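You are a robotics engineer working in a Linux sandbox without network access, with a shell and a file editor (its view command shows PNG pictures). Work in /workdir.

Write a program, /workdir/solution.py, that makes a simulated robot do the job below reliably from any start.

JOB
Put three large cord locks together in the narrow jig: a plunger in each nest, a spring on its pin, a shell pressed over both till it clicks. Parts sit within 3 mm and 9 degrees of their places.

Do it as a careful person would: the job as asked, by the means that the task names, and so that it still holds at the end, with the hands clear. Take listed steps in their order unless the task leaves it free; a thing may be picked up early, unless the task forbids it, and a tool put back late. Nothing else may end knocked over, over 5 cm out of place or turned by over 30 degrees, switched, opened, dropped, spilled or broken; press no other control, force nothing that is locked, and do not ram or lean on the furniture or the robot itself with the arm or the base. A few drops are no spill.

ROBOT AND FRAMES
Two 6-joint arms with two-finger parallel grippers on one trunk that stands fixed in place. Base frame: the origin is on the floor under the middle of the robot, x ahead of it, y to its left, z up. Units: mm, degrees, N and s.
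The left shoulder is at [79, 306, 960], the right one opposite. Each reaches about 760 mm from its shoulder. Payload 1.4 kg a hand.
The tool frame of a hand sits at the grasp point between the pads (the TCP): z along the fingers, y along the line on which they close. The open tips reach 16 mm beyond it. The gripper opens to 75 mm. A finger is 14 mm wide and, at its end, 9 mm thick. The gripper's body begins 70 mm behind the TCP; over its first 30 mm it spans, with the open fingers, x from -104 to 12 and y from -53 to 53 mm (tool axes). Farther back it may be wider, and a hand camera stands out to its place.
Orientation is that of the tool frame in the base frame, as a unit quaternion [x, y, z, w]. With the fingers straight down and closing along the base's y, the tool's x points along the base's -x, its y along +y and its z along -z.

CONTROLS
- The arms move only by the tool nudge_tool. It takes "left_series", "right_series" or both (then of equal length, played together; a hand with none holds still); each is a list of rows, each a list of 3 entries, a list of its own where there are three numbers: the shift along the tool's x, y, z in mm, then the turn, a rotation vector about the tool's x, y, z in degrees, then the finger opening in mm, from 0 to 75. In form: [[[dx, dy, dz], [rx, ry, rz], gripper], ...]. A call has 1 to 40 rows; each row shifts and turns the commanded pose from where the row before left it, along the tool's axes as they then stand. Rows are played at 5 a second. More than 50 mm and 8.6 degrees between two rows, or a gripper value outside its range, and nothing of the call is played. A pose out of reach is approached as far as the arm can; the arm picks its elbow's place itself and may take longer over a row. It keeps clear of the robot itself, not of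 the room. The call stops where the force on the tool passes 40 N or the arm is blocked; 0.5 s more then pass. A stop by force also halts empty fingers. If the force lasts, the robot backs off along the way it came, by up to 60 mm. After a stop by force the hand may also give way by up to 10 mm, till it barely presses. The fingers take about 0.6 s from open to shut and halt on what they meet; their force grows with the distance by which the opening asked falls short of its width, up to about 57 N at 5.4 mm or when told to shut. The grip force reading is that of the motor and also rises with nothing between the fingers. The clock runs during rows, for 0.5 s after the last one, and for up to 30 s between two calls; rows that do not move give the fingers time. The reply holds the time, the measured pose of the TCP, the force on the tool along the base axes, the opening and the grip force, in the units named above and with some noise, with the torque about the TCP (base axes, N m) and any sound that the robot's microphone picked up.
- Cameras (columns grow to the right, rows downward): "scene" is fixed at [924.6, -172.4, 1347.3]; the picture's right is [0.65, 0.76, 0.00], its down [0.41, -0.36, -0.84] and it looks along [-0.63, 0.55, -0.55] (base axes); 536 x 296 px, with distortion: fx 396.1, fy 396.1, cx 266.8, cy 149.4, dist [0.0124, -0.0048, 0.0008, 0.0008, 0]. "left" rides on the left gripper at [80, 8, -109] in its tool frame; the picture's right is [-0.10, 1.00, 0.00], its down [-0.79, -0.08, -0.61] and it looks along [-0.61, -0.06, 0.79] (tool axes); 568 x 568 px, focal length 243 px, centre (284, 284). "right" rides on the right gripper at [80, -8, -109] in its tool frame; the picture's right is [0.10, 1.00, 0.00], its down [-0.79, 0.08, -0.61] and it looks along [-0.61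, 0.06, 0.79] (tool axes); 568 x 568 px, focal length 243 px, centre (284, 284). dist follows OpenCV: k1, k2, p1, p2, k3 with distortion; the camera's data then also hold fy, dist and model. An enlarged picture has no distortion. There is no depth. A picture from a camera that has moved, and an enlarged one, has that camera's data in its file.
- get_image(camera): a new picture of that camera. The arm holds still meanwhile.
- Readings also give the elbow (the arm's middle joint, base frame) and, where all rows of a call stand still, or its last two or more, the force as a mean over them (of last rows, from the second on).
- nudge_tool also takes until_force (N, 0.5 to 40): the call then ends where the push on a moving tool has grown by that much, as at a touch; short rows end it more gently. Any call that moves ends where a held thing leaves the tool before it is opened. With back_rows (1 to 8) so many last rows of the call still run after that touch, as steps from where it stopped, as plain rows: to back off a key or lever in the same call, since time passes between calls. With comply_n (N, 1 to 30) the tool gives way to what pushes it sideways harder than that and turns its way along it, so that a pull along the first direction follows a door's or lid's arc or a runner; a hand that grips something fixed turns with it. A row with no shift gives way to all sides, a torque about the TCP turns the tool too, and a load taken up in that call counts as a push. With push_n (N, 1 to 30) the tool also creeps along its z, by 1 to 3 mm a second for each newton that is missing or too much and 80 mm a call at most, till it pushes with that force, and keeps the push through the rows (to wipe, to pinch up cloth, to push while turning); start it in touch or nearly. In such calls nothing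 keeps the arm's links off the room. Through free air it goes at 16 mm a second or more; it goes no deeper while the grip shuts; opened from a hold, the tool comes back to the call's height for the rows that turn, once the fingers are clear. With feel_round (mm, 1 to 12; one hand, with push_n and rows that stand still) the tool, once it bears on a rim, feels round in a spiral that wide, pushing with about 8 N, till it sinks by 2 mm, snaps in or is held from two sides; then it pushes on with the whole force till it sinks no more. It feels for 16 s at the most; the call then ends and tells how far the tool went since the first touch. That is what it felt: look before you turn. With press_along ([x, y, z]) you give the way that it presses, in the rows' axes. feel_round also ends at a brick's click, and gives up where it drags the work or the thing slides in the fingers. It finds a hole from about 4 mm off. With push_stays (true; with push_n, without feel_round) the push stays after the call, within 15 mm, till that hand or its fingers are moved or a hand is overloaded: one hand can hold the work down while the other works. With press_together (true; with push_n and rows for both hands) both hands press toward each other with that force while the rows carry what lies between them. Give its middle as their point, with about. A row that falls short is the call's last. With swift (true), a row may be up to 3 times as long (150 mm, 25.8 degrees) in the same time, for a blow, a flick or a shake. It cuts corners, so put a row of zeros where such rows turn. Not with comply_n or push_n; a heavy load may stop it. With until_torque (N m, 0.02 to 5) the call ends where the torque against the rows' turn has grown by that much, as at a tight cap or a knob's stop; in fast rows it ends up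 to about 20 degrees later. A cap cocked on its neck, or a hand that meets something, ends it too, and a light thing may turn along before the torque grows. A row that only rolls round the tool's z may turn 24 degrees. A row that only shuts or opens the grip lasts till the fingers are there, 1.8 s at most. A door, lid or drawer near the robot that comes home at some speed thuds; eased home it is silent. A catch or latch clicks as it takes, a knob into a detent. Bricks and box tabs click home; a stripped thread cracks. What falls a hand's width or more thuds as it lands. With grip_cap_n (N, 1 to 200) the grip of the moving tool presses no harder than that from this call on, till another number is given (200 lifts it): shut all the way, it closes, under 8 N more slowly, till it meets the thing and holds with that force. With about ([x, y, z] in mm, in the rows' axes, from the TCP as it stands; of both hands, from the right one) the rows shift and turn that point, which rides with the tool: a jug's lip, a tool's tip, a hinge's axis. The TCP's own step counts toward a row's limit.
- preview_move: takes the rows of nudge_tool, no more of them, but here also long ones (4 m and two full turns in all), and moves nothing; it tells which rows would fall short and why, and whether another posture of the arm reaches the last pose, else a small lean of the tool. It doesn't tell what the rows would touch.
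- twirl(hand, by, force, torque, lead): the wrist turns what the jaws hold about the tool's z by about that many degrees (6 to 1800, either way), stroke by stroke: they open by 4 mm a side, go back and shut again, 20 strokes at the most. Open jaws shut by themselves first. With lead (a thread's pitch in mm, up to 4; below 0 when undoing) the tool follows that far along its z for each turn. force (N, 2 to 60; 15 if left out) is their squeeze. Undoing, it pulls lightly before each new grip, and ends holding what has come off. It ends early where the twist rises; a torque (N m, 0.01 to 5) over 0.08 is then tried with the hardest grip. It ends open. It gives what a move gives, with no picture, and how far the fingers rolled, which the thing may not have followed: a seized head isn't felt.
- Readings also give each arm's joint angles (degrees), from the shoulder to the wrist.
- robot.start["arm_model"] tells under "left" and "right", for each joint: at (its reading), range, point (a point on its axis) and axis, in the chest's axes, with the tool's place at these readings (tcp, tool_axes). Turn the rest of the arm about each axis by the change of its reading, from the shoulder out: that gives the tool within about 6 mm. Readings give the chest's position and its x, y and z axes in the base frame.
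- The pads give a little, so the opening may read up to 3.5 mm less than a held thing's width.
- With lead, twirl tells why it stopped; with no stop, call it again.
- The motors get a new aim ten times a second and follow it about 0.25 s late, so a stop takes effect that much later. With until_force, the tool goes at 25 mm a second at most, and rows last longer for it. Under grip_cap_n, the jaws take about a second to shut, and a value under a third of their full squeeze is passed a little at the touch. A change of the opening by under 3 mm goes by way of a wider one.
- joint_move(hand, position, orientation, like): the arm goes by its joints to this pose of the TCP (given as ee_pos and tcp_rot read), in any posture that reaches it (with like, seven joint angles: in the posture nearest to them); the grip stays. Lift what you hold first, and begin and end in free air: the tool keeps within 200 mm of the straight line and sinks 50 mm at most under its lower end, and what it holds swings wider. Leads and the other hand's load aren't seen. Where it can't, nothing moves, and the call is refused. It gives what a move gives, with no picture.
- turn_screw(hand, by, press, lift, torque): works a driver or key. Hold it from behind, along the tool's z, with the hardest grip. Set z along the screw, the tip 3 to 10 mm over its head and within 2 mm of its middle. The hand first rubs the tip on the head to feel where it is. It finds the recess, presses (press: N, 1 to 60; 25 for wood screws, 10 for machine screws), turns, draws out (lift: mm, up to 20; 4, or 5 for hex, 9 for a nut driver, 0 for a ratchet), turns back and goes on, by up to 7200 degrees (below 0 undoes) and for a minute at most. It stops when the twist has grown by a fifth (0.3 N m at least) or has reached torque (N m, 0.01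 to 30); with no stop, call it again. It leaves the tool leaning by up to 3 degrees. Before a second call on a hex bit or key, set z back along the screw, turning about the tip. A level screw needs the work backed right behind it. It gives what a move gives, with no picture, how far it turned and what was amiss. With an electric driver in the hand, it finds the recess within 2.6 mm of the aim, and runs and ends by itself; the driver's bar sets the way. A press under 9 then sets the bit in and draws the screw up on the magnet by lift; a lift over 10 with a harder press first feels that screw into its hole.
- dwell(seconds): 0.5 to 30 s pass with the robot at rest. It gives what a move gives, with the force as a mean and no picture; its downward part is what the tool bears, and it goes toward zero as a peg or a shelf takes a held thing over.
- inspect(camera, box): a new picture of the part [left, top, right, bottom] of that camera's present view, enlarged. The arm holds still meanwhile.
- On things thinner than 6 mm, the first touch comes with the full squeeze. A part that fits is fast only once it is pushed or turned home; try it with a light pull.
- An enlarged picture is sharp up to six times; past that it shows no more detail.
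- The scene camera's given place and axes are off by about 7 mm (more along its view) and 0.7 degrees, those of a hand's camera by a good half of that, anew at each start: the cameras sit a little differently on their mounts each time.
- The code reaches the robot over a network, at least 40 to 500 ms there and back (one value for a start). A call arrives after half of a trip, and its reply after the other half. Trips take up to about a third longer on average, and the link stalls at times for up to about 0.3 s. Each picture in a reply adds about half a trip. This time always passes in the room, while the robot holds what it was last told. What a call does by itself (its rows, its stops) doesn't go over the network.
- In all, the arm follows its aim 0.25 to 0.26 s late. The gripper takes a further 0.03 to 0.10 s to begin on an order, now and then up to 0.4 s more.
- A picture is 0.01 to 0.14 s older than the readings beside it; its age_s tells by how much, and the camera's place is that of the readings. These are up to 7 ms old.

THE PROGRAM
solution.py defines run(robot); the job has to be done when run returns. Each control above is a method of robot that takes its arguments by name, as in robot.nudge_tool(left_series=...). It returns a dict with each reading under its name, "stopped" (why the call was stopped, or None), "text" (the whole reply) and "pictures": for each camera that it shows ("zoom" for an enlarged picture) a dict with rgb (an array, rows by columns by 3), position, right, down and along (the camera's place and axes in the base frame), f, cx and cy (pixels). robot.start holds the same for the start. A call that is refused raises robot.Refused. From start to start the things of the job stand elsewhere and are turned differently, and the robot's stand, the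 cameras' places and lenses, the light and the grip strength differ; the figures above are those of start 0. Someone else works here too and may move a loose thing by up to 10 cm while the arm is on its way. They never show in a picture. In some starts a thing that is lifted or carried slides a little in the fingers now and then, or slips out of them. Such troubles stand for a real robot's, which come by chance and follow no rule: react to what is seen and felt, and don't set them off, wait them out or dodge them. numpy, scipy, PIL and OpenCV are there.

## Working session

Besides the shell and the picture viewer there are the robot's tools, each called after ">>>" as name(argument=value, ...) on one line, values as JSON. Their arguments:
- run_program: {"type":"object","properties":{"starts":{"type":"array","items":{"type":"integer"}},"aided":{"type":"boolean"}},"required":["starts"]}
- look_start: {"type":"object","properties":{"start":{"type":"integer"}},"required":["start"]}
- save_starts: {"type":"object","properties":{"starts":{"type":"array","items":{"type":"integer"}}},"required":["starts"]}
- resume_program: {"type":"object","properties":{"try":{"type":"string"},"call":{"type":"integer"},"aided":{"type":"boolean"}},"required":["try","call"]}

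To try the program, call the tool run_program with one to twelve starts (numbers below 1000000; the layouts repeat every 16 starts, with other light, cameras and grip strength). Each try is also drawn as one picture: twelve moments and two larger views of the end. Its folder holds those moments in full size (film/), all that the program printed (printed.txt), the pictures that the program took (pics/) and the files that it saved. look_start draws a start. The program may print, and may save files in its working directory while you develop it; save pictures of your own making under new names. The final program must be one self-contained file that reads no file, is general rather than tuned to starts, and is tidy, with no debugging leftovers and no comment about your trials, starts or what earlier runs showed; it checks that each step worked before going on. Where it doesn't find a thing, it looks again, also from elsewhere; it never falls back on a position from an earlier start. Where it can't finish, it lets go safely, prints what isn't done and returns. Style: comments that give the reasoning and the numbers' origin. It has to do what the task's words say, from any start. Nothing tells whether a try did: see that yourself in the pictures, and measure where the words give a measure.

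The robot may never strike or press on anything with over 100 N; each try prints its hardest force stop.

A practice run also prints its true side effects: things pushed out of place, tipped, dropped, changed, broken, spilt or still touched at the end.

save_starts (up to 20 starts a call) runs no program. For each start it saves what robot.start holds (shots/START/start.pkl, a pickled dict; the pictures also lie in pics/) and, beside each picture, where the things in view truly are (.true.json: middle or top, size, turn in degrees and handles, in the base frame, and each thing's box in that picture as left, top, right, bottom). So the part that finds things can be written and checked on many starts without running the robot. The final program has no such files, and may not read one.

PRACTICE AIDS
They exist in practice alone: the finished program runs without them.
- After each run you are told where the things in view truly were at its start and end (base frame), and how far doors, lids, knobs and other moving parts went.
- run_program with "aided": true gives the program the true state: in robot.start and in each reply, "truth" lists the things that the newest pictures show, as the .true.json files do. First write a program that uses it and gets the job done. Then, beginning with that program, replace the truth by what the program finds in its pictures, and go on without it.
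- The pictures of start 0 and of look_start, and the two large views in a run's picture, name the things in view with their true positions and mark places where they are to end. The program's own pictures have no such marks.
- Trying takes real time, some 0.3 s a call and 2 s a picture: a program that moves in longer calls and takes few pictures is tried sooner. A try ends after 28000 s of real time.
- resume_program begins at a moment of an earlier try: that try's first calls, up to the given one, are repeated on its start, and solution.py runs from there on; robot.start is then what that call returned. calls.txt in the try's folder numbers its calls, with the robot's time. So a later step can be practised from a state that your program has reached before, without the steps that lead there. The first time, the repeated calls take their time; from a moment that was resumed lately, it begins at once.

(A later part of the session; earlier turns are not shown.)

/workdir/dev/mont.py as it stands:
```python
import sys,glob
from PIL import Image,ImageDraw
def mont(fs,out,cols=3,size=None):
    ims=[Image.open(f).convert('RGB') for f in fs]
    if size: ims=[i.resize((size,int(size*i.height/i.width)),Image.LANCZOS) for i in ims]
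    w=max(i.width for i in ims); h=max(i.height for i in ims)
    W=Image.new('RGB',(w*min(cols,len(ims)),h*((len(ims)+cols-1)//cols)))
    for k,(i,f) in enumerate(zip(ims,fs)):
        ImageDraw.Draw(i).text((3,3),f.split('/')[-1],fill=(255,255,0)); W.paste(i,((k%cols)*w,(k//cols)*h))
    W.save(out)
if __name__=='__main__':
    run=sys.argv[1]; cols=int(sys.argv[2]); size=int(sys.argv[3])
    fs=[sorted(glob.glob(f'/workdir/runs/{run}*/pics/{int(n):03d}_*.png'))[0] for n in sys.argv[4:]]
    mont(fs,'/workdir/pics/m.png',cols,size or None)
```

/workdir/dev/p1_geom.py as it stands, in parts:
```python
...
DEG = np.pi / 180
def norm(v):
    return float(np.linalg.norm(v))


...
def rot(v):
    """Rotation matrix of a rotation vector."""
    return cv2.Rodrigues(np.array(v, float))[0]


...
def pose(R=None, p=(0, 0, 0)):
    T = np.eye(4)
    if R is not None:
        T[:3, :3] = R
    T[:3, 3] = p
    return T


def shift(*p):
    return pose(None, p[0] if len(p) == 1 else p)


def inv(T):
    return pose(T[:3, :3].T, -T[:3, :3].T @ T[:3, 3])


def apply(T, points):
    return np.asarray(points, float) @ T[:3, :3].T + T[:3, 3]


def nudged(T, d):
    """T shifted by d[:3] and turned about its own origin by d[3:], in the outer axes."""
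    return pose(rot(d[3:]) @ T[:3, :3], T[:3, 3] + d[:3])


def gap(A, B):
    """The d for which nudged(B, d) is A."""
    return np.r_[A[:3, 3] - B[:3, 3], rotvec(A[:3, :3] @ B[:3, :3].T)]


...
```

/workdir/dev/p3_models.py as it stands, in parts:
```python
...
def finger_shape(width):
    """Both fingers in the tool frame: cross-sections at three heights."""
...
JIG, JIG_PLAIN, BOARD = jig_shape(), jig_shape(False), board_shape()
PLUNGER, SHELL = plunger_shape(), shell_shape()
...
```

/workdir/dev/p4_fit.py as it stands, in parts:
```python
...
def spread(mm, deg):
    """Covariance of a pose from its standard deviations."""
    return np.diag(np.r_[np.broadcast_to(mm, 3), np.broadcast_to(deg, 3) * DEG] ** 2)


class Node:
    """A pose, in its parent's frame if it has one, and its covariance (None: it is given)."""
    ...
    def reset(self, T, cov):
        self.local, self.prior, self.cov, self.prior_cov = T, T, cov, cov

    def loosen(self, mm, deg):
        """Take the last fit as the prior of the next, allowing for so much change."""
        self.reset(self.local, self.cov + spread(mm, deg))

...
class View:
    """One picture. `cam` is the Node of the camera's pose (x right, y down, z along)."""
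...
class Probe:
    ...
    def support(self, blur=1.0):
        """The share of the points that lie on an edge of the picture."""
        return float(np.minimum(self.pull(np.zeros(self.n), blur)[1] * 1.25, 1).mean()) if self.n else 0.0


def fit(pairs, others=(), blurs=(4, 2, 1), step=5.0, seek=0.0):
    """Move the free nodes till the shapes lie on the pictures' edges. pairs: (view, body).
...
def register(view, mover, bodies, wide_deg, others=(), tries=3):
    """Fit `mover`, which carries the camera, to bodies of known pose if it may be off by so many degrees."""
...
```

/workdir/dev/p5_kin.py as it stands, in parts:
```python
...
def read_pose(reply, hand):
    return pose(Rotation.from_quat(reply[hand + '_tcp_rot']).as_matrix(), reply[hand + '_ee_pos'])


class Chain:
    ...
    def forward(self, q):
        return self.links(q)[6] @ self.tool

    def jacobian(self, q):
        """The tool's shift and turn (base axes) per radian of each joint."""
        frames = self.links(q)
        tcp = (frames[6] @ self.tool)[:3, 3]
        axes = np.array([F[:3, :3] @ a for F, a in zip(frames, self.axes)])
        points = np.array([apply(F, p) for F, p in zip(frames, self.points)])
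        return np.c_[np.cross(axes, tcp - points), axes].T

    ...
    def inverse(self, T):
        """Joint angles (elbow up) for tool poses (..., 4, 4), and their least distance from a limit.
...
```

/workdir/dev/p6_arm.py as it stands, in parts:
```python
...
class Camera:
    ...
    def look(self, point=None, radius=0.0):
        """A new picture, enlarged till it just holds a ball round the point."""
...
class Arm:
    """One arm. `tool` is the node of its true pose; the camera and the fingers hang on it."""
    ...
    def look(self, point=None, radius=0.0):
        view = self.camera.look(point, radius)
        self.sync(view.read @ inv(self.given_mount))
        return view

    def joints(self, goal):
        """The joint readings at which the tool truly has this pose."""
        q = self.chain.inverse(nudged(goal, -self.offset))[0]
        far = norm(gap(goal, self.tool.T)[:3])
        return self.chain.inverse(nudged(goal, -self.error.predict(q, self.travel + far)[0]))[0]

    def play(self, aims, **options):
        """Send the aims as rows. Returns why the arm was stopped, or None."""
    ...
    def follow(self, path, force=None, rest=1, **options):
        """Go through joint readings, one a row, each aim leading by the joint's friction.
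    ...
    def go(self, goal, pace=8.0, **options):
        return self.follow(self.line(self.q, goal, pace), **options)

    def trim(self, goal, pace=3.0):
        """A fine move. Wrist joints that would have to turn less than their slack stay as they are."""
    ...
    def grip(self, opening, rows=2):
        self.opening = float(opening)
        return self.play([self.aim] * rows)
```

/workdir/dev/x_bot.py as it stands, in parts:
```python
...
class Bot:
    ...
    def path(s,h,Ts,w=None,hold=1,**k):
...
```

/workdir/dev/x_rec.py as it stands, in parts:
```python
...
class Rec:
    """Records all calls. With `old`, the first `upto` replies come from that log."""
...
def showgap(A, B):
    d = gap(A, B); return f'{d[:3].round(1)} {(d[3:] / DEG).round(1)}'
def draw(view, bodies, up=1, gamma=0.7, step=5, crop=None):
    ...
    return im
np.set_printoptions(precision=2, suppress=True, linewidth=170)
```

```bash
cd /workdir/dev; cat > x_exp.py <<'EOF'
def down(yaw,tilt=0,side=0):
    c,s=np.cos(yaw*DEG),np.sin(yaw*DEG)
    x=np.array([c,s,0]); z=np.array([0,0,-1.]); y=np.cross(z,x)
    return np.c_[x,y,z]@rot([0,tilt*DEG,0])@rot([side*DEG,0,0])
def jgo(a,T,**k):
    q=a.joints(T); n=int(max(abs(q-a.q).max()/DEG/6,norm(gap(T,a.tool.T)[:3])/35))+1
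    s=a.follow([a.q+(q-a.q)*(i+1)/n for i in range(n)],**k)
    if s: print('STOP',s)
def up(a,z=830):
    T=a.tool.T.copy()
    if T[2,3]<z-5: T[2,3]=z; a.go(T,20,rest=0)
def over(a,T,z=830):
    up(a,z); H=T.copy(); H[2,3]=max(z,T[2,3]); jgo(a,H,rest=0); a.go(T,15)
def calibrate(a,R):
    v0=View(R.start['pictures'][a.hand],a.camera.node); f0=Node(np.eye(4),finger_shape(R.start[a.hand+'_width']),parent=a.tool)
    a.camera.node.reset(a.given_mount,spread(4,.5))
    p=fit([(v0,f0)],blurs=(6,4,2,1),step=3,seek=10)
    a.opening=14.; a.grip(14,4); v=a.look(apply(a.tool.T,[0,0,0]),36); f=Node(np.eye(4),finger_shape(a.width),parent=a.tool); v.blockers=[]
    p=fit([(v,f),(v0,f0)],blurs=(4,2,1,1),step=3,seek=3); print(a.hand,'mount',showgap(a.camera.node.local,a.given_mount),[round(x.support(),2) for x in p],np.sqrt(np.diag(a.camera.node.cov))*[1,1,1,57,57,57])
    a.camera.node.reset(a.camera.node.local,None); a.tool.reset(a.tool.prior,a.tool.prior_cov)
def save(name,views,bodies):
    cv2.imwrite(name+'.png',np.hstack([draw(v,bodies) for v in views])[...,::-1])
EOF
cat > e4.py <<'EOF'
def run(robot,old=None,upto=None):
    R=Rec(robot,old,upto); L,H=Arm(R,'left'),Arm(R,'right')
    jig=Node(shift(462,466,740),JIG); board=Node(shift(462,328,740),BOARD)
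    for a in(L,H): calibrate(a,R); a.camera.blockers=[L.body,H.body]
    def fix(a,deg,P=[462,400,750],r=150):
        v=a.look(P,r); s=register(v,a.tool,[jig,board],deg); print(R.n,a.hand,'fix',round(s,2),showgap(a.tool.T,a.tool.prior)); return v
    jgo(L,pose(down(180,-10),[440,380,890])); fix(L,7)
    home=H.tool.T; Rh=down(-112,-32); cam=np.array([462,466,770])+290*np.array([np.cos(-112*DEG)*.92,np.sin(-112*DEG)*.92,.39])
    view=pose(Rh,cam-Rh@H.given_mount[:3,3]); print('helper',H.chain.inverse(view)[0]/DEG,view[:3,3])
    jgo(L,pose(down(180,-25),[440,455,830])); fix(L,2)
    jgo(H,view); fix(H,7)
    # stiffness
    L.grip(0,3)
    for tilt in(-40,):
        T=pose(down(180,tilt),[496,466,756.8+7.2])@shift(0,0,-11); over(L,shift(0,0,12)@T); v=L.look([480,466,760],70); fit([(v,jig)],seek=4)
        L.go(shift(0,0,1)@T,3); A=L.aim
        for d in([0,0,-2],[0,0,-4],[0,0,-6],[0,0,-9],[0,0,-13],[0,0,-18],[0,3,-18],[0,-3,-18],[4,0,-18],[-4,0,-18],[0,0,-10]):
            s=L.play([shift(d)@A]*3); r=L.reply; w=np.r_[r['left_mean force'] if 'left_mean force' in r else r['left_ft_force'],np.array(r['left_ft_torque'])*1000]
            print(R.n,d,'read',showgap(L.read,A),'dq',(L.chain.inverse(L.aim)[0]-L.q)/DEG,'F',w,'tau',L.chain.jacobian(L.q).T@w/1000,s)
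            if d[2] in(-6,-18) and d[0]==d[1]==0: save(f'press{R.n}',[H.look([496,466,770],30)],[jig,Node(np.eye(4),finger_shape(L.width),parent=L.tool)])
            if s: break
        up(L)
    jgo(H,home)
    # plunger
    pl=Node(pose(rot(Z*117*DEG),[480,336,760.4]),PLUNGER,spread([2,2,.3],[.3,.3,3]))
    G=pose(down(0,-25),[0,0,5.5])@shift(0,0,-11)
    L.opening=15.; over(L,shift(0,0,30)@pl.T@G)
    fix(L,1)
    for h in(10,0,None):
        v=L.look(pl.T[:3,3],28); p=fit([(v,pl),(v,board)],seek=5); print(R.n,'plunger',[round(x.support(),2) for x in p],showgap(pl.T@G,L.tool.T)); save(f'pl{R.n}',[v],[pl,board]); pl.loosen(.05,.1)
        if h is not None: L.go(shift(0,0,h)@pl.T@G,6)
    held=Node(inv(L.tool.T)@pl.T,PLUNGER,spread([1,1,1],2),parent=L.tool)
    L.grip(3.5,3); print('width',L.width,L.reply['left_grip_force'],L.reply['text'])
    seat=jig.T@shift(68.5,0,16.8+11.4)@pose(rot(Z*np.pi))
    up(L); v=L.look(held.T[:3,3],25); p=fit([(v,held)],seek=3); print('held',p[0].support(),showgap(held.local,held.prior)); save(f'held{R.n}',[v],[held]); held.loosen(.2,.5)
    over(L,shift(0,0,22)@seat@inv(held.local)); jgo(H,view); fix(H,1)
    for h in(12,9,9,9,8,5,2,-1.5,None):
        v=L.look(seat[:3,3],32); w=H.look(seat[:3,3],32); p=fit([(x,b) for x in(v,w) for b in(jig,held)],seek=4 if h==12 else 0,blurs=(4,2,1))
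        print(R.n,'servo',[round(x.support(),2) for x in p],showgap(held.T,seat),'inhand',showgap(held.local,held.prior),L.reply['left_ft_force']); save(f'ins{R.n}',[v,w],[jig,held]); held.loosen(.2,.5)
        if h is not None: L.trim(shift(0,0,h)@seat@inv(held.local))
    pl=Node(held.T,PLUNGER,spread(1,3)); L.grip(15); L.go(shift(0,0,25)@L.tool.T)
    v=L.look(seat[:3,3],32); w=H.look(seat[:3,3],32); p=fit([(x,b) for x in(v,w) for b in(jig,pl)],seek=3)
    print(R.n,'seated',[round(x.support(),2) for x in p],showgap(pl.T,seat)); save(f'seat{R.n}',[v,w],[jig,pl])
EOF
cat p1_geom.py p2_shape.py p3_models.py p4_fit.py p5_kin.py p6_arm.py x_rec.py x_exp.py e4.py > ../solution.py; grep -o '"name": "large lock plunger", "centre": \[480[^}]*' ../shots/0/pics/000_scene.true.json; cat > t13.py <<'EOF'
exec(open('/workdir/solution.py').read())
import pickle
class F:
    start=pickle.load(open('/workdir/shots/0/start.pkl','rb'))
for h in('left','right'):
    a=Arm(F,h); v0=View(F.start['pictures'][h],a.camera.node); f0=Node(np.eye(4),finger_shape(75),parent=a.tool)
    a.camera.node.reset(a.given_mount,spread(4,.5)); p=fit([(v0,f0)],blurs=(6,4,2,1),step=3,seek=10); print(showgap(a.camera.node.local,a.given_mount),p[0].support())
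Rh=down(-112,-32); cam=np.array([462,466,770])+290*np.array([np.cos(-112*DEG)*.92,np.sin(-112*DEG)*.92,.39])
view=pose(Rh,cam-Rh@a.given_mount[:3,3]); print('helper',a.chain.inverse(view)[0]/DEG,a.chain.inverse(view)[1],view[:3,3])
L=Arm(F,'left')
for T in(pose(rot(Z*117*DEG),[480,336,760.4])@pose(down(0,-25),[0,0,5.5]),pose(down(180,-25),[530,466,790])): print(L.chain.inverse(T)[0]/DEG)
EOF
python t13.py
```

```text
"name": "large lock plunger", "centre": [480.0, 336.0, 761.0], "size": [31.0, 6.0, 24.0], "yaw": -63.0, "tilt": 0, "foot_top_z": [749.0, 773.0], "box": [303, 196, 309, 211]
[-5.2 -0.7  0.2] [ 0.2  0.  -0.2] 0.9757922093119461
[-1.7  2.4  4.6] [-0.2  0.2 -0. ] 0.9679946431422884
helper [61.41 80.74 13.77 53.67 86.5  -5.61] -0.44226027702571397 [401.39 338.38 832.79]
[ -8.83  41.88  97.82  32.02  66.33 -70.08]
[-20.7   47.33  82.7   26.38  81.41 -18.9 ]
```

```bash
cd /workdir/dev; cat >> t13.py <<'EOF'
for az in(-105,-115,-125):
  for d in(330,380,420):
    for tilt in(-35,-48):
      Rh=down(az,tilt); cam=np.array([462,466,770])+d*np.array([np.cos(az*DEG)*.94,np.sin(az*DEG)*.94,.34])
      view=pose(Rh,cam-Rh@a.given_mount[:3,3]); print(az,d,tilt,(a.chain.inverse(view)[0]/DEG).round(),view[:3,3].round())
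EOF
python t13.py | tail -18
```

```text
-105 330 -35 [ 58.  80.  14.  53.  80. -14.] [407. 292. 839.]
-105 330 -48 [ 57.  79.  14.  41.  77. -12.] [408. 299. 869.]
-105 380 -35 [ 57.  77.  14.  55.  80. -15.] [395. 247. 856.]
-105 380 -48 [ 56.  61.  44.  29.  76. -13.] [396. 253. 886.]
-105 420 -35 [ 56.  64.  37.  46.  79. -16.] [385. 211. 869.]
-105 420 -48 [ 55.  49.  63.  21.  75. -14.] [387. 217. 899.]
-115 330 -35 [62. 80. 14. 51. 88. -2.] [377. 305. 839.]
-115 330 -48 [62. 79. 14. 39. 88. -2.] [380. 311. 869.]
-115 380 -35 [62. 77. 14. 54. 88. -3.] [358. 262. 856.]
-115 380 -48 [62. 57. 52. 23. 87. -2.] [360. 268. 886.]
-115 420 -35 [62. 58. 47. 40. 88. -3.] [342. 228. 869.]
-115 420 -48 [61. 46. 70. 17. 87. -2.] [345. 234. 899.]
-125 330 -35 [66. 80. 14. 52. 96.  9.] [351. 322. 839.]
-125 330 -48 [66. 79. 14. 40. 98.  8.] [355. 327. 869.]
-125 380 -35 [67. 77. 14. 55. 97. 10.] [324. 283. 856.]
-125 380 -48 [67. 60. 47. 26. 99.  8.] [328. 289. 886.]
-125 420 -35 [68. 61. 42. 43. 97. 10.] [302. 252. 869.]
-125 420 -48 [ 68.  48.  66.  19. 100.   9.] [306. 258. 899.]
```

```bash
cd /workdir/dev; sed -i 's/Rh=down(-112,-32); cam=np.array(\[462,466,770\])+290\*np.array(\[np.cos(-112\*DEG)\*.92,np.sin(-112\*DEG)\*.92,.39\])/Rh=down(-112,-46); cam=np.array([462,466,770])+380*np.array([np.cos(-112*DEG)*.94,np.sin(-112*DEG)*.94,.34])/' e4.py; cat p1_geom.py p2_shape.py p3_models.py p4_fit.py p5_kin.py p6_arm.py x_rec.py x_exp.py e4.py > ../solution.py
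```

```text
(no output)
```

>>> run_program(starts=[0])

```text
start 0: the program ran to its end; ended at 76 s after 70 calls; force stops 1, the hardest at 48 N; side effects: none; picture: runs/007_start0/film.png
truly, at the start (base frame, mm): large lock plunger middle [222.0, 362.0, 752.0], turned -124.0 degrees; large lock plunger middle [480.0, 336.0, 761.0], turned -63.0 degrees; large lock plunger middle [681.0, 369.0, 752.0], turned 119.0 degrees; large lock shell middle [612.0, 408.0, 754.0], turned -77.0 degrees; large lock shell middle [380.0, 417.0, 754.0], turned 70.0 degrees; large lock shell middle [412.0, 207.0, 754.0], turned 105.0 degrees; lock parts board middle [462.0, 328.0, 756.0], turned 0.0 degrees; leaflet middle [455.0, 608.0, 873.0], turned -2.0 degrees; buckle socket half middle [113.0, 328.0, 746.0], turned 2.0 degrees; buckle prong half middle [115.0, 234.0, 746.0], turned -8.0 degrees
truly, at the end (base frame, mm): large lock plunger middle [222.0, 362.0, 752.0], turned -124.0 degrees; large lock plunger middle [530.0, 465.0, 770.0], turned -1.0 degrees; large lock spring middle [453.0, 229.0, 748.0], turned 167.0 degrees; large lock plunger middle [681.0, 369.0, 752.0], turned 119.0 degrees; large lock spring middle [431.0, 408.0, 748.0], turned 160.0 degrees; large lock shell middle [612.0, 408.0, 754.0], turned -77.0 degrees; large lock shell middle [380.0, 417.0, 754.0], turned 70.0 degrees; large lock shell middle [412.0, 207.0, 754.0], turned 105.0 degrees; leaflet middle [455.0, 608.0, 873.0], turned -2.0 degrees; lock parts board middle [462.0, 328.0, 756.0], turned 0.0 degrees; buckle prong half middle [115.0, 234.0, 746.0], turned -8.0 degrees; buckle socket half middle [113.0, 328.0, 746.0], turned 2.0 degrees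; first sideboard drawer middle [935.0, 522.0, 914.0], slid to 0.0 (shut 0.0, open 300.0)
truly, parts that move: first sideboard drawer slides from 0 (shut) to 300 (open) mm: 0 at the start, 0 to 0 on the way, 0 at the end
e tool passed its limit at 48 N (the readings are from after the stop); the commanded pose is now the measured one
28 left fix 0.93 [ 1.   0.  -1.1] [ 0.1 -0.2 -0.2]
29 plunger [0.9, 0.85] [  0.8   1.1 -25.2] [-0.8 -0.2  0.6]
31 plunger [0.89, 0.71] [ 1.9  1.  -7.1] [-0.4 -0.5 -0. ]
33 plunger [0.85, 0.74] [ 1.1 -0.7  0.6] [0.1 0.1 0.1]
width 5.6 24.4 time: 44.4
left_ee_pos: [479.1, 339.0, 772.8]
left_tcp_rot: [0.513, 0.828, -0.133, 0.185]
left_ft_force: [0.1, 0.6, 2.8]
left_mean force: [0.76, -0.21, 2.56]
left_ft_torque: [0.1, 0.08, 0.04]
left_width: 5.6
left_grip_force: 24.4
left_joint angles: [-10.0, 42.3, 0.0, 95.3, 36.2, 64.3, -72.1]
left_elbow: [254.1, 331.9, 1155.1]
right_ee_pos: [271.9, 7.3, 966.5]
right_tcp_rot: [-0.003, 1.0, 0.009, -0.002]
right_ft_force: [0.2, 1.5, -0.2]
right_mean force: [1.65, 2.1, -0.09]
right_ft_torque: [0.08, -0.03, 0.02]
right_width: 14.0
right_grip_force: 0.0
right_joint angles: [49.9, 28.4, 0.0, 72.1, 78.9, 89.2, 49.6]
right_elbow: [154.0, -188.0, 1193.9]
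left joints allow a turn about the tool's z of: [40.0, -200.0]
chest position: [0.1, -0.0, 960.0]
chest axes: [[1.0, 0.0, 0.0], [0.0, 1.0, 0.0], [0.0, 0.0, 1.0]]
stops so far: 1, the hardest at 48 N
held 0.713102952364908 [-1.1 -0.8  1.3] [-0.6 -1.   0.7]
40 right fix 0.9 [ 0.9 -0.5 -0.4] [ 0.   0.  -0.1]
42 servo [0.85, 0.84, 0.88, 0.8] [-2.9 -1.3 19.5] [0.  0.4 0.2] inhand [ 0.5  0.  -0.2] [ 0.1  0.1 -0.3] [0.9, -0.9, 2.0]
45 servo [0.49, 0.85, 0.91, 0.47] [ 0.9 -2.3  8.9] [ 0.  -0.6  0.6] inhand [-0.1  0.   0.1] [ 0.  -0.5 -0.2] [-1.2, 0.4, 2.4]
48 servo [0.83, 0.85, 0.91, 0.66] [ 3.4  1.4 10.8] [ 0.2 -1.1  0.3] inhand [-0.   0.  -0.1] [ 0.1 -0.1 -0.1] [-7.3, -4.2, 1.0]
51 servo [0.84, 0.86, 0.91, 0.75] [ 2.7  1.5 12.7] [ 0.2 -0.5  0. ] inhand [ 0.  -0.  -0.1] [-0.   0.1  0.1] [-7.6, -3.0, 1.0]
54 servo [0.83, 0.88, 0.88, 0.82] [-0.1  0.7  8.9] [ 0. -0.  0.] inhand [ 0.  -0.   0.1] [ 0.1 -0.2 -0. ] [-0.3, -1.4, 2.2]
57 servo [0.51, 0.84, 0.9, 0.45] [4.7 0.5 8.7] [ 0.2 -1.   0.2] inhand [-0.1  0.   0.1] [-0.1 -0.4 -0.2] [-7.7, -2.2, 0.8]
60 servo [0.9, 0.87, 0.91, 0.72] [ 0.2 -0.1  5.4] [-0.3  0.2  0.1] inhand [ 0.  -0.  -0.2] [0.  0.5 0.1] [0.7, -0.2, 2.8]
63 servo [0.88, 0.88, 0.92, 0.74] [-0.2 -0.   4.4] [-0.2  0.5  0. ] inhand [-0.1 -0.   0. ] [0.  0.3 0. ] [6.7, 2.1, -1.6]
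66 servo [0.88, 0.94, 0.92, 0.75] [-0.1  0.   0.6] [-0.3  0.3 -0.1] inhand [-0.1 -0.1  0.1] [0.1 0.1 0. ] [-0.9, -0.2, 5.9]
70 seated [0.87, 0.98, 0.91, 0.83] [ 0.1 -0.1  0.6] [ 0.4 -0.5 -0. ]
```

```bash
cd /workdir; head -22 runs/007_start0/printed.txt | cut -c1-260; ls runs/007_start0; python - <<'EOF'
import sys; sys.path.insert(0,'dev')
from mont import mont
import glob
d='/workdir/runs/007_start0/'
mont([d+x for x in ('ins42.png','ins45.png','ins66.png','seat70.png','pl33.png','held37.png') if glob.glob(d+x)]+sorted(glob.glob(d+'press*')),'/workdir/pics/m.png',2)
EOF
```

```text
left mount [-5.6 -0.7  0.3] [ 0.1 -0.   0. ] [0.81, 0.95] [0.32 0.24 0.34 0.07 0.15 0.12]
right mount [-2.2  2.7  6. ] [-0.  -0.   0.1] [0.76, 0.95] [0.31 0.23 0.32 0.06 0.15 0.12]
6 left fix 0.95 [-3.6  3.   4.4] [ 1.3 -1.2  1.2]
helper [59.98 60.21 46.13 27.95 84.23 -5.6 ] [370.69 262.38 880.81]
8 left fix 0.95 [-0.2 -2.6 -2.5] [-0.5  0.1  0. ]
10 right fix 0.9 [-3.7 -4.2 -3.4] [-0.9  0.5 -0.7]
16 [0, 0, -2] read [-0.9 -2.4  2.2] [-0.3  0.4 -0.5] dq [-0.13  0.76  0.19 -1.48  0.35  0.28] F [ -8.54  -2.84  14.23  60.   100.   -20.  ] tau [-0.14 -4.51 -0.35  0.49 -0.34  0.1 ] None
17 [0, 0, -4] read [-1.1 -2.4  1.7] [-0.5  0.2 -0.4] dq [-0.05  1.04  0.05 -1.51  0.48  0.05] F [ -7.99  -2.18  17.77  80.   130.   -10.  ] tau [-0.35 -6.19 -1.63 -0.04 -0.34  0.07] None
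18 [0, 0, -6] read [-1.3 -2.3  1. ] [-0.6  0.1 -0.3] dq [ 0.03  1.28 -0.04 -1.59  0.63 -0.05] F [-10.38  -2.03  21.18 110.   130.   -20.  ] tau [-0.79 -7.3  -1.74  0.03 -0.29  0.04] None
20 [0, 0, -9] read [-1.3 -2.3  0.2] [-1.   0.  -0.4] dq [ 0.18  1.58  0.05 -2.04  1.06 -0.04] F [-14.88  -2.68  28.96 100.   120.   -30.  ] tau [-1.23 -9.89 -2.16  0.15 -0.44  0.09] None
21 [0, 0, -13] read [-2.8 -2.9 -4.1] [-1.1  0.5 -0.2] dq [ 0.16  1.68  0.07 -2.62  0.91 -0.18] F [-16.25  -2.29  31.63 160.   110.   -40.  ] tau [ -1.61 -10.77  -2.35   0.13  -0.34   0.03] None
22 [0, 0, -18] read [-0.5 -2.5  1.9] [-1.6 -0.4 -0. ] dq [0. 0. 0. 0. 0. 0.] F [-9.4 -2.8 14.2 20.  50.  10. ] tau [-0.32 -4.38 -0.07  0.61 -0.38  0.15] stopped in row 2 (left hand): the force on the tool passed its limit at 48 N (the readings are from after t
28 left fix 0.93 [ 1.   0.  -1.1] [ 0.1 -0.2 -0.2]
29 plunger [0.9, 0.85] [  0.8   1.1 -25.2] [-0.8 -0.2  0.6]
31 plunger [0.89, 0.71] [ 1.9  1.  -7.1] [-0.4 -0.5 -0. ]
33 plunger [0.85, 0.74] [ 1.1 -0.7  0.6] [0.1 0.1 0.1]
width 5.6 24.4 time: 44.4
left_ee_pos: [479.1, 339.0, 772.8]
left_tcp_rot: [0.513, 0.828, -0.133, 0.185]
left_ft_force: [0.1, 0.6, 2.8]
left_mean force: [0.76, -0.21, 2.56]
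left_ft_torque: [0.1, 0.08, 0.04]
calls.txt
film
film.png
held36.png
ins42.png
ins45.png
ins48.png
ins51.png
ins54.png
ins57.png
ins60.png
ins63.png
ins66.png
pics
pl29.png
pl31.png
pl33.png
press18.png
press22.png
printed.txt
rec.pkl
seat70.png
solution.py
```

View /workdir/pics/m.png

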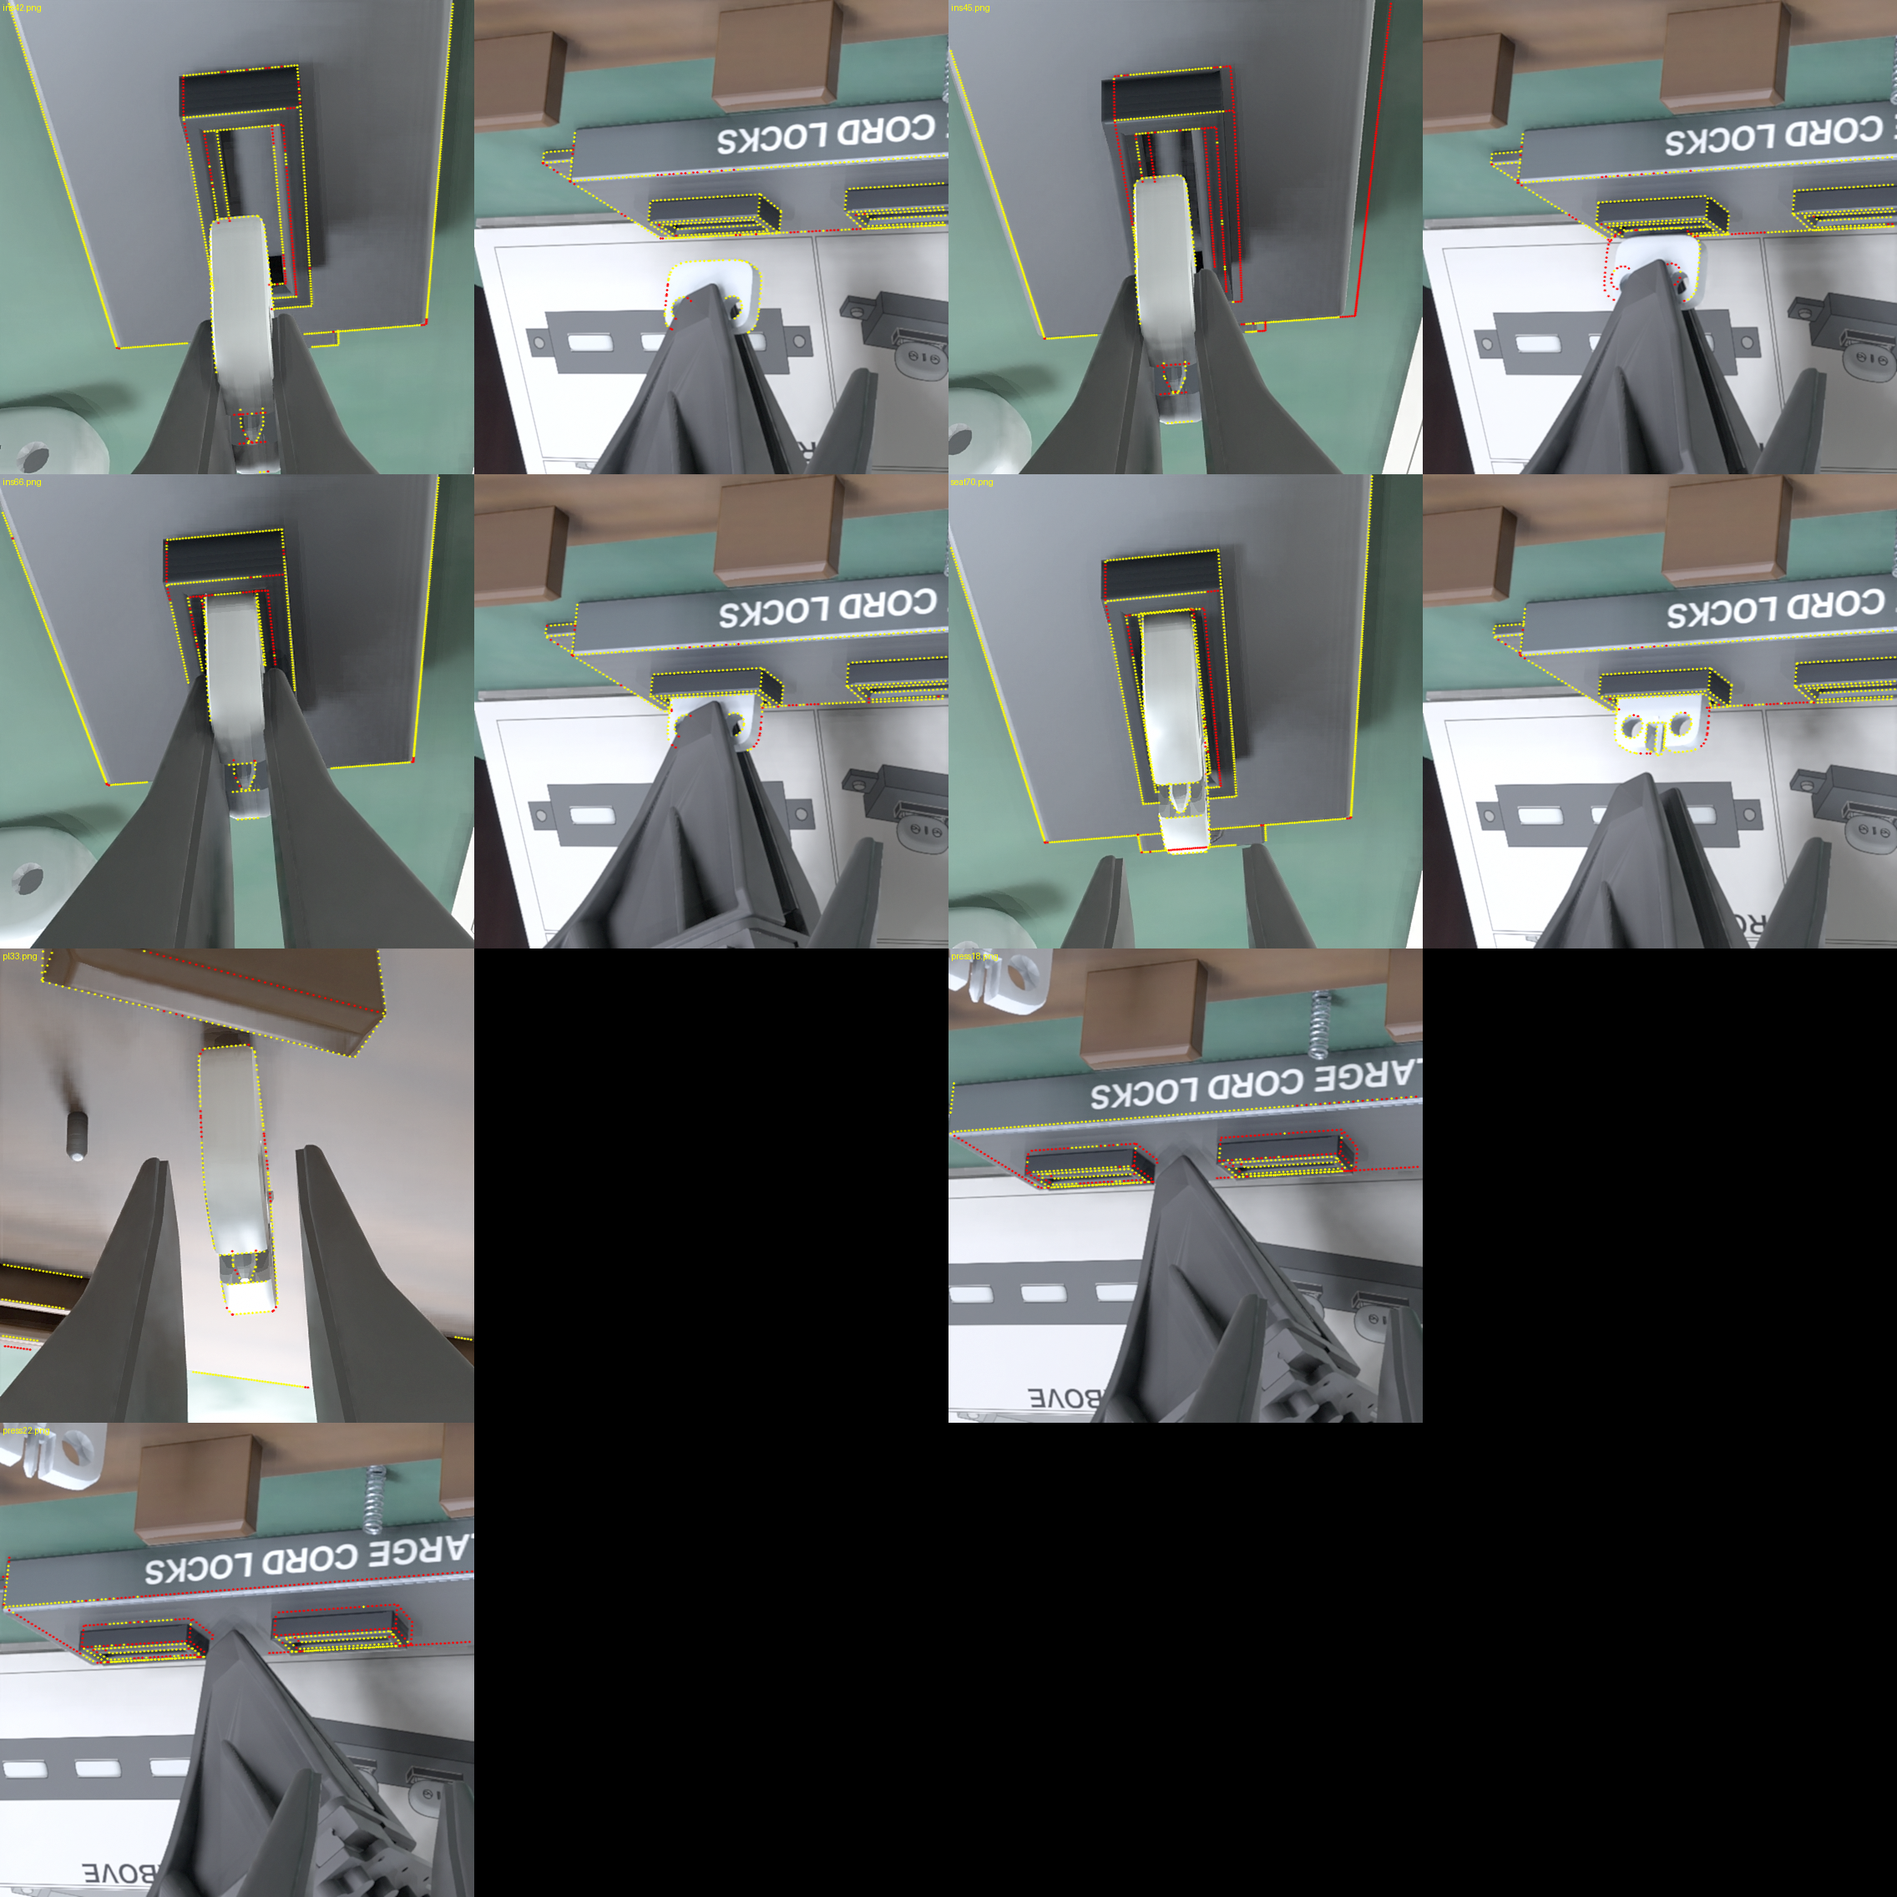

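```bash
cd /workdir/dev; mkdir -p /tmp/rp; python - <<'EOF'
s=open('e4.py').read()
s=s.replace("seek=4 if h==12 else 0","seek=5")
s=s.replace("""        if h is not None: L.trim(shift(0,0,h)@seat@inv(held.local))""","""        qt=L.chain.inverse(nudged(L.tool.T,-off0))[0]; qa=L.chain.inverse(AIM())[0]
        print('      aim',(qa-q0)/DEG,'read',(L.q-q0)/DEG,'true',(qt-q0)/DEG,'pos read-true',(L.read[:3,3]-L.tool.T[:3,3]))
        if h is not None: L.trim(shift(0,0,h)@seat@inv(held.local))""")
s=s.replace("    for h in(12,9,9,9","""    off0=L.offset; q0=L.q
    def AIM():
        A=read_pose(R.start,'left')
        for nm,k,r in R.old[:R.n]:
            if 'left_series' in k:
                for a,b,c in k['left_series']: A=A@pose(rot(np.array(b)*DEG),a)
                if r['stopped']: A=read_pose(r,'left')
        return A
    for h in(12,9,9,9""")
open('e4b.py','w').write(s+"\nrun(None,'/workdir/runs/007_start0/rec.pkl')\n")
EOF
cat p1_geom.py p2_shape.py p3_models.py p4_fit.py p5_kin.py p6_arm.py x_rec.py x_exp.py e4b.py > /tmp/rp/s.py; cd /tmp/rp; time python s.py | tail -19 | cut -c1-220
```

```text
42 servo [0.84, 0.85, 0.88, 0.8] [-2.9 -1.3 19.5] [0.  0.4 0.2] inhand [ 0.5  0.  -0.2] [ 0.1  0.2 -0.3] [0.9, -0.9, 2.0]
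      aim [-0.13 -0.35 -0.48 -0.07 -0.01  0.98] read [-0.02 -0.04  0.08 -0.06  0.01  0.01] true [ 0.32 -0.2   0.55 -0.39  0.36  0.16] pos read-true [ 3.52  0.53 -3.21]
45 servo [0.83, 0.87, 0.89, 0.73] [-1.4 -0.8 10.8] [-0.1  0.5  0.5] inhand [-0.  0. -0.] [ 0.   0.1 -0.1] [-1.2, 0.4, 2.4]
      aim [ 0.06  0.56  0.14 -1.86 -0.02  0.93] read [ 0.2   1.12  0.06 -1.2   0.05  0.3 ] true [ 0.3   0.97  0.55 -1.58  0.3   0.35] pos read-true [ 4.1  -1.34 -3.08]
48 servo [0.83, 0.86, 0.91, 0.66] [ 3.3  1.4 10.9] [ 0.2 -0.6  0.2] inhand [-0.1  0.   0. ] [ 0.1 -0.4 -0.1] [-7.3, -4.2, 1.0]
      aim [-0.24  1.14 -1.25 -1.66 -0.03 -0.46] read [-0.1   1.5  -0.53 -1.79  0.02 -0.28] true [ 0.26  1.42 -0.1  -2.12  0.22 -0.06] pos read-true [ 3.32  1.13 -2.86]
51 servo [0.85, 0.85, 0.91, 0.76] [ 2.7  1.5 12.7] [ 0.1 -0.4 -0. ] inhand [ 0. -0.  0.] [ 0.  -0.2  0.1] [-7.6, -3.0, 1.0]
      aim [-0.12  1.29 -1.99  0.35 -0.04 -0.47] read [ 0.04  1.55 -1.16 -0.76  0.06 -0.4 ] true [ 0.26  1.47 -0.75 -1.11  0.27 -0.25] pos read-true [ 3.54 -0.15 -2.95]
54 servo [0.83, 0.87, 0.88, 0.82] [-0.1  0.7  8.8] [-0.1 -0.1  0. ] inhand [-0. -0.  0.] [ 0.  -0.3 -0. ] [-0.3, -1.4, 2.2]
      aim [-0.3   1.28 -1.05  0.04 -0.05 -0.47] read [-0.09  1.86 -0.98 -0.55  0.1  -0.4 ] true [ 0.27  1.77 -0.54 -0.98  0.41 -0.24] pos read-true [ 3.11  0.69 -2.85]
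57 servo [0.86, 0.86, 0.9, 0.73] [ 2.8  1.9 10.3] [ 0.1 -0.1  0. ] inhand [-0.  0. -0.] [-0.1  0.2  0. ] [-7.7, -2.2, 0.8]
      aim [-0.03  1.53 -1.9   0.05 -0.05 -0.48] read [ 0.14  2.18 -1.86 -0.26  0.13 -0.4 ] true [ 0.26  2.07 -1.4  -0.68  0.38 -0.3 ] pos read-true [ 3.84 -1.16 -2.92]
60 servo [0.9, 0.88, 0.91, 0.71] [ 0.2 -0.   5.4] [-0.3  0.5 -0. ] inhand [-0.   0.  -0.1] [ 0.   0.2 -0. ] [0.7, -0.2, 2.8]
      aim [-0.25  2.11 -1.77  0.05 -0.06 -0.49] read [-0.07  2.46 -1.26 -0.6  -0.15 -0.42] true [ 0.28  2.38 -0.84 -0.99  0.15 -0.25] pos read-true [ 3.16  0.56 -2.95]
63 servo [0.87, 0.88, 0.92, 0.74] [-0.2 -0.   4.4] [-0.3  0.6  0. ] inhand [-0.1 -0.   0. ] [ 0.   0.1 -0. ] [6.7, 2.1, -1.6]
      aim [-0.19  1.22 -0.76 -1.54 -0.17 -0.49] read [-0.01  2.34 -1.02 -0.89 -0.11 -0.39] true [ 0.28  2.35 -0.52 -1.33  0.24 -0.26] pos read-true [ 3.9   0.21 -1.78]
66 servo [0.88, 0.94, 0.92, 0.75] [-0.   0.1  0.6] [-0.3  0.5 -0.1] inhand [-0. -0.  0.] [ 0.1  0.  -0. ] [-0.9, -0.2, 5.9]
      aim [-0.35  2.19  0.28 -3.18 -0.18 -0.5 ] read [-0.1   2.75 -0.45 -1.87 -0.06 -0.45] true [ 0.27  2.62 -0.04 -2.25  0.21 -0.3 ] pos read-true [ 2.92  0.8  -3.37]
70 seated [0.87, 0.98, 0.91, 0.83] [ 0.2 -0.1  0.6] [ 0.3 -0.5 -0. ]
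real	0m19.979s
user	0m19.315s
sys	0m0.982s
```

```bash
cd /workdir/dev; cat > e5.py <<'EOF'
def run(robot,old=None,upto=None):
    R=Rec(robot,old,upto); L=Arm(R,'left'); L.opening=14.
    jig=Node(shift(462,466,740),JIG); board=Node(shift(462,328,740),BOARD); L.camera.blockers=[L.body]
    jgo(L,pose(down(180,-30),[510,455,820])); v=L.look([510,440,750],90); print(register(v,L.tool,[jig,board],7))
    qa=L.chain.inverse(L.aim)[0]
    def series(j,steps,pic=False,rows=1):
        out=[];q0=L.q.copy();a0=qa[j];tr=[]
        for s in steps:
            aims=[]
            for k in range(rows): qa[j]+=s*DEG/rows; aims.append(L.chain.forward(qa))
            L.play(aims); out.append([(qa[j]-a0)/DEG,*((L.q-q0)/DEG)])
            if pic:
                v=L.look([530,466,760],40); fit([(v,jig)],seek=5); tr.append(L.tool.T[:3,3]@[-.34,.94,0])
        out=np.array(out); print('joint',j,'rows',rows,'lag0',((a0-q0[j])/DEG).round(2)); print(' aim ',out[:,0]); print(' read',out[:,1+j]); print(' others',np.delete(out[:,1:],j,1).std(0))
        if pic: print(' true',np.array(tr)-tr[0])
    series(0,[.08]*9+[-.08]*12,True)
    for j in(1,2,3):
        series(j,[-.12]*11+[.12]*13)
        series(j,[-.5]*4+[.5]*4)
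        series(j,[-.5]*4+[.5]*4,rows=4)
    series(4,[-.15]*10+[.15]*12)
EOF
sed -i 's/np.set_printoptions(precision=2, suppress=True, linewidth=170)/np.set_printoptions(precision=2, suppress=True, linewidth=220)/' x_rec.py
cat p1_geom.py p2_shape.py p3_models.py p4_fit.py p5_kin.py p6_arm.py x_rec.py x_exp.py e5.py > ../solution.py
```

```text
(no output)
```

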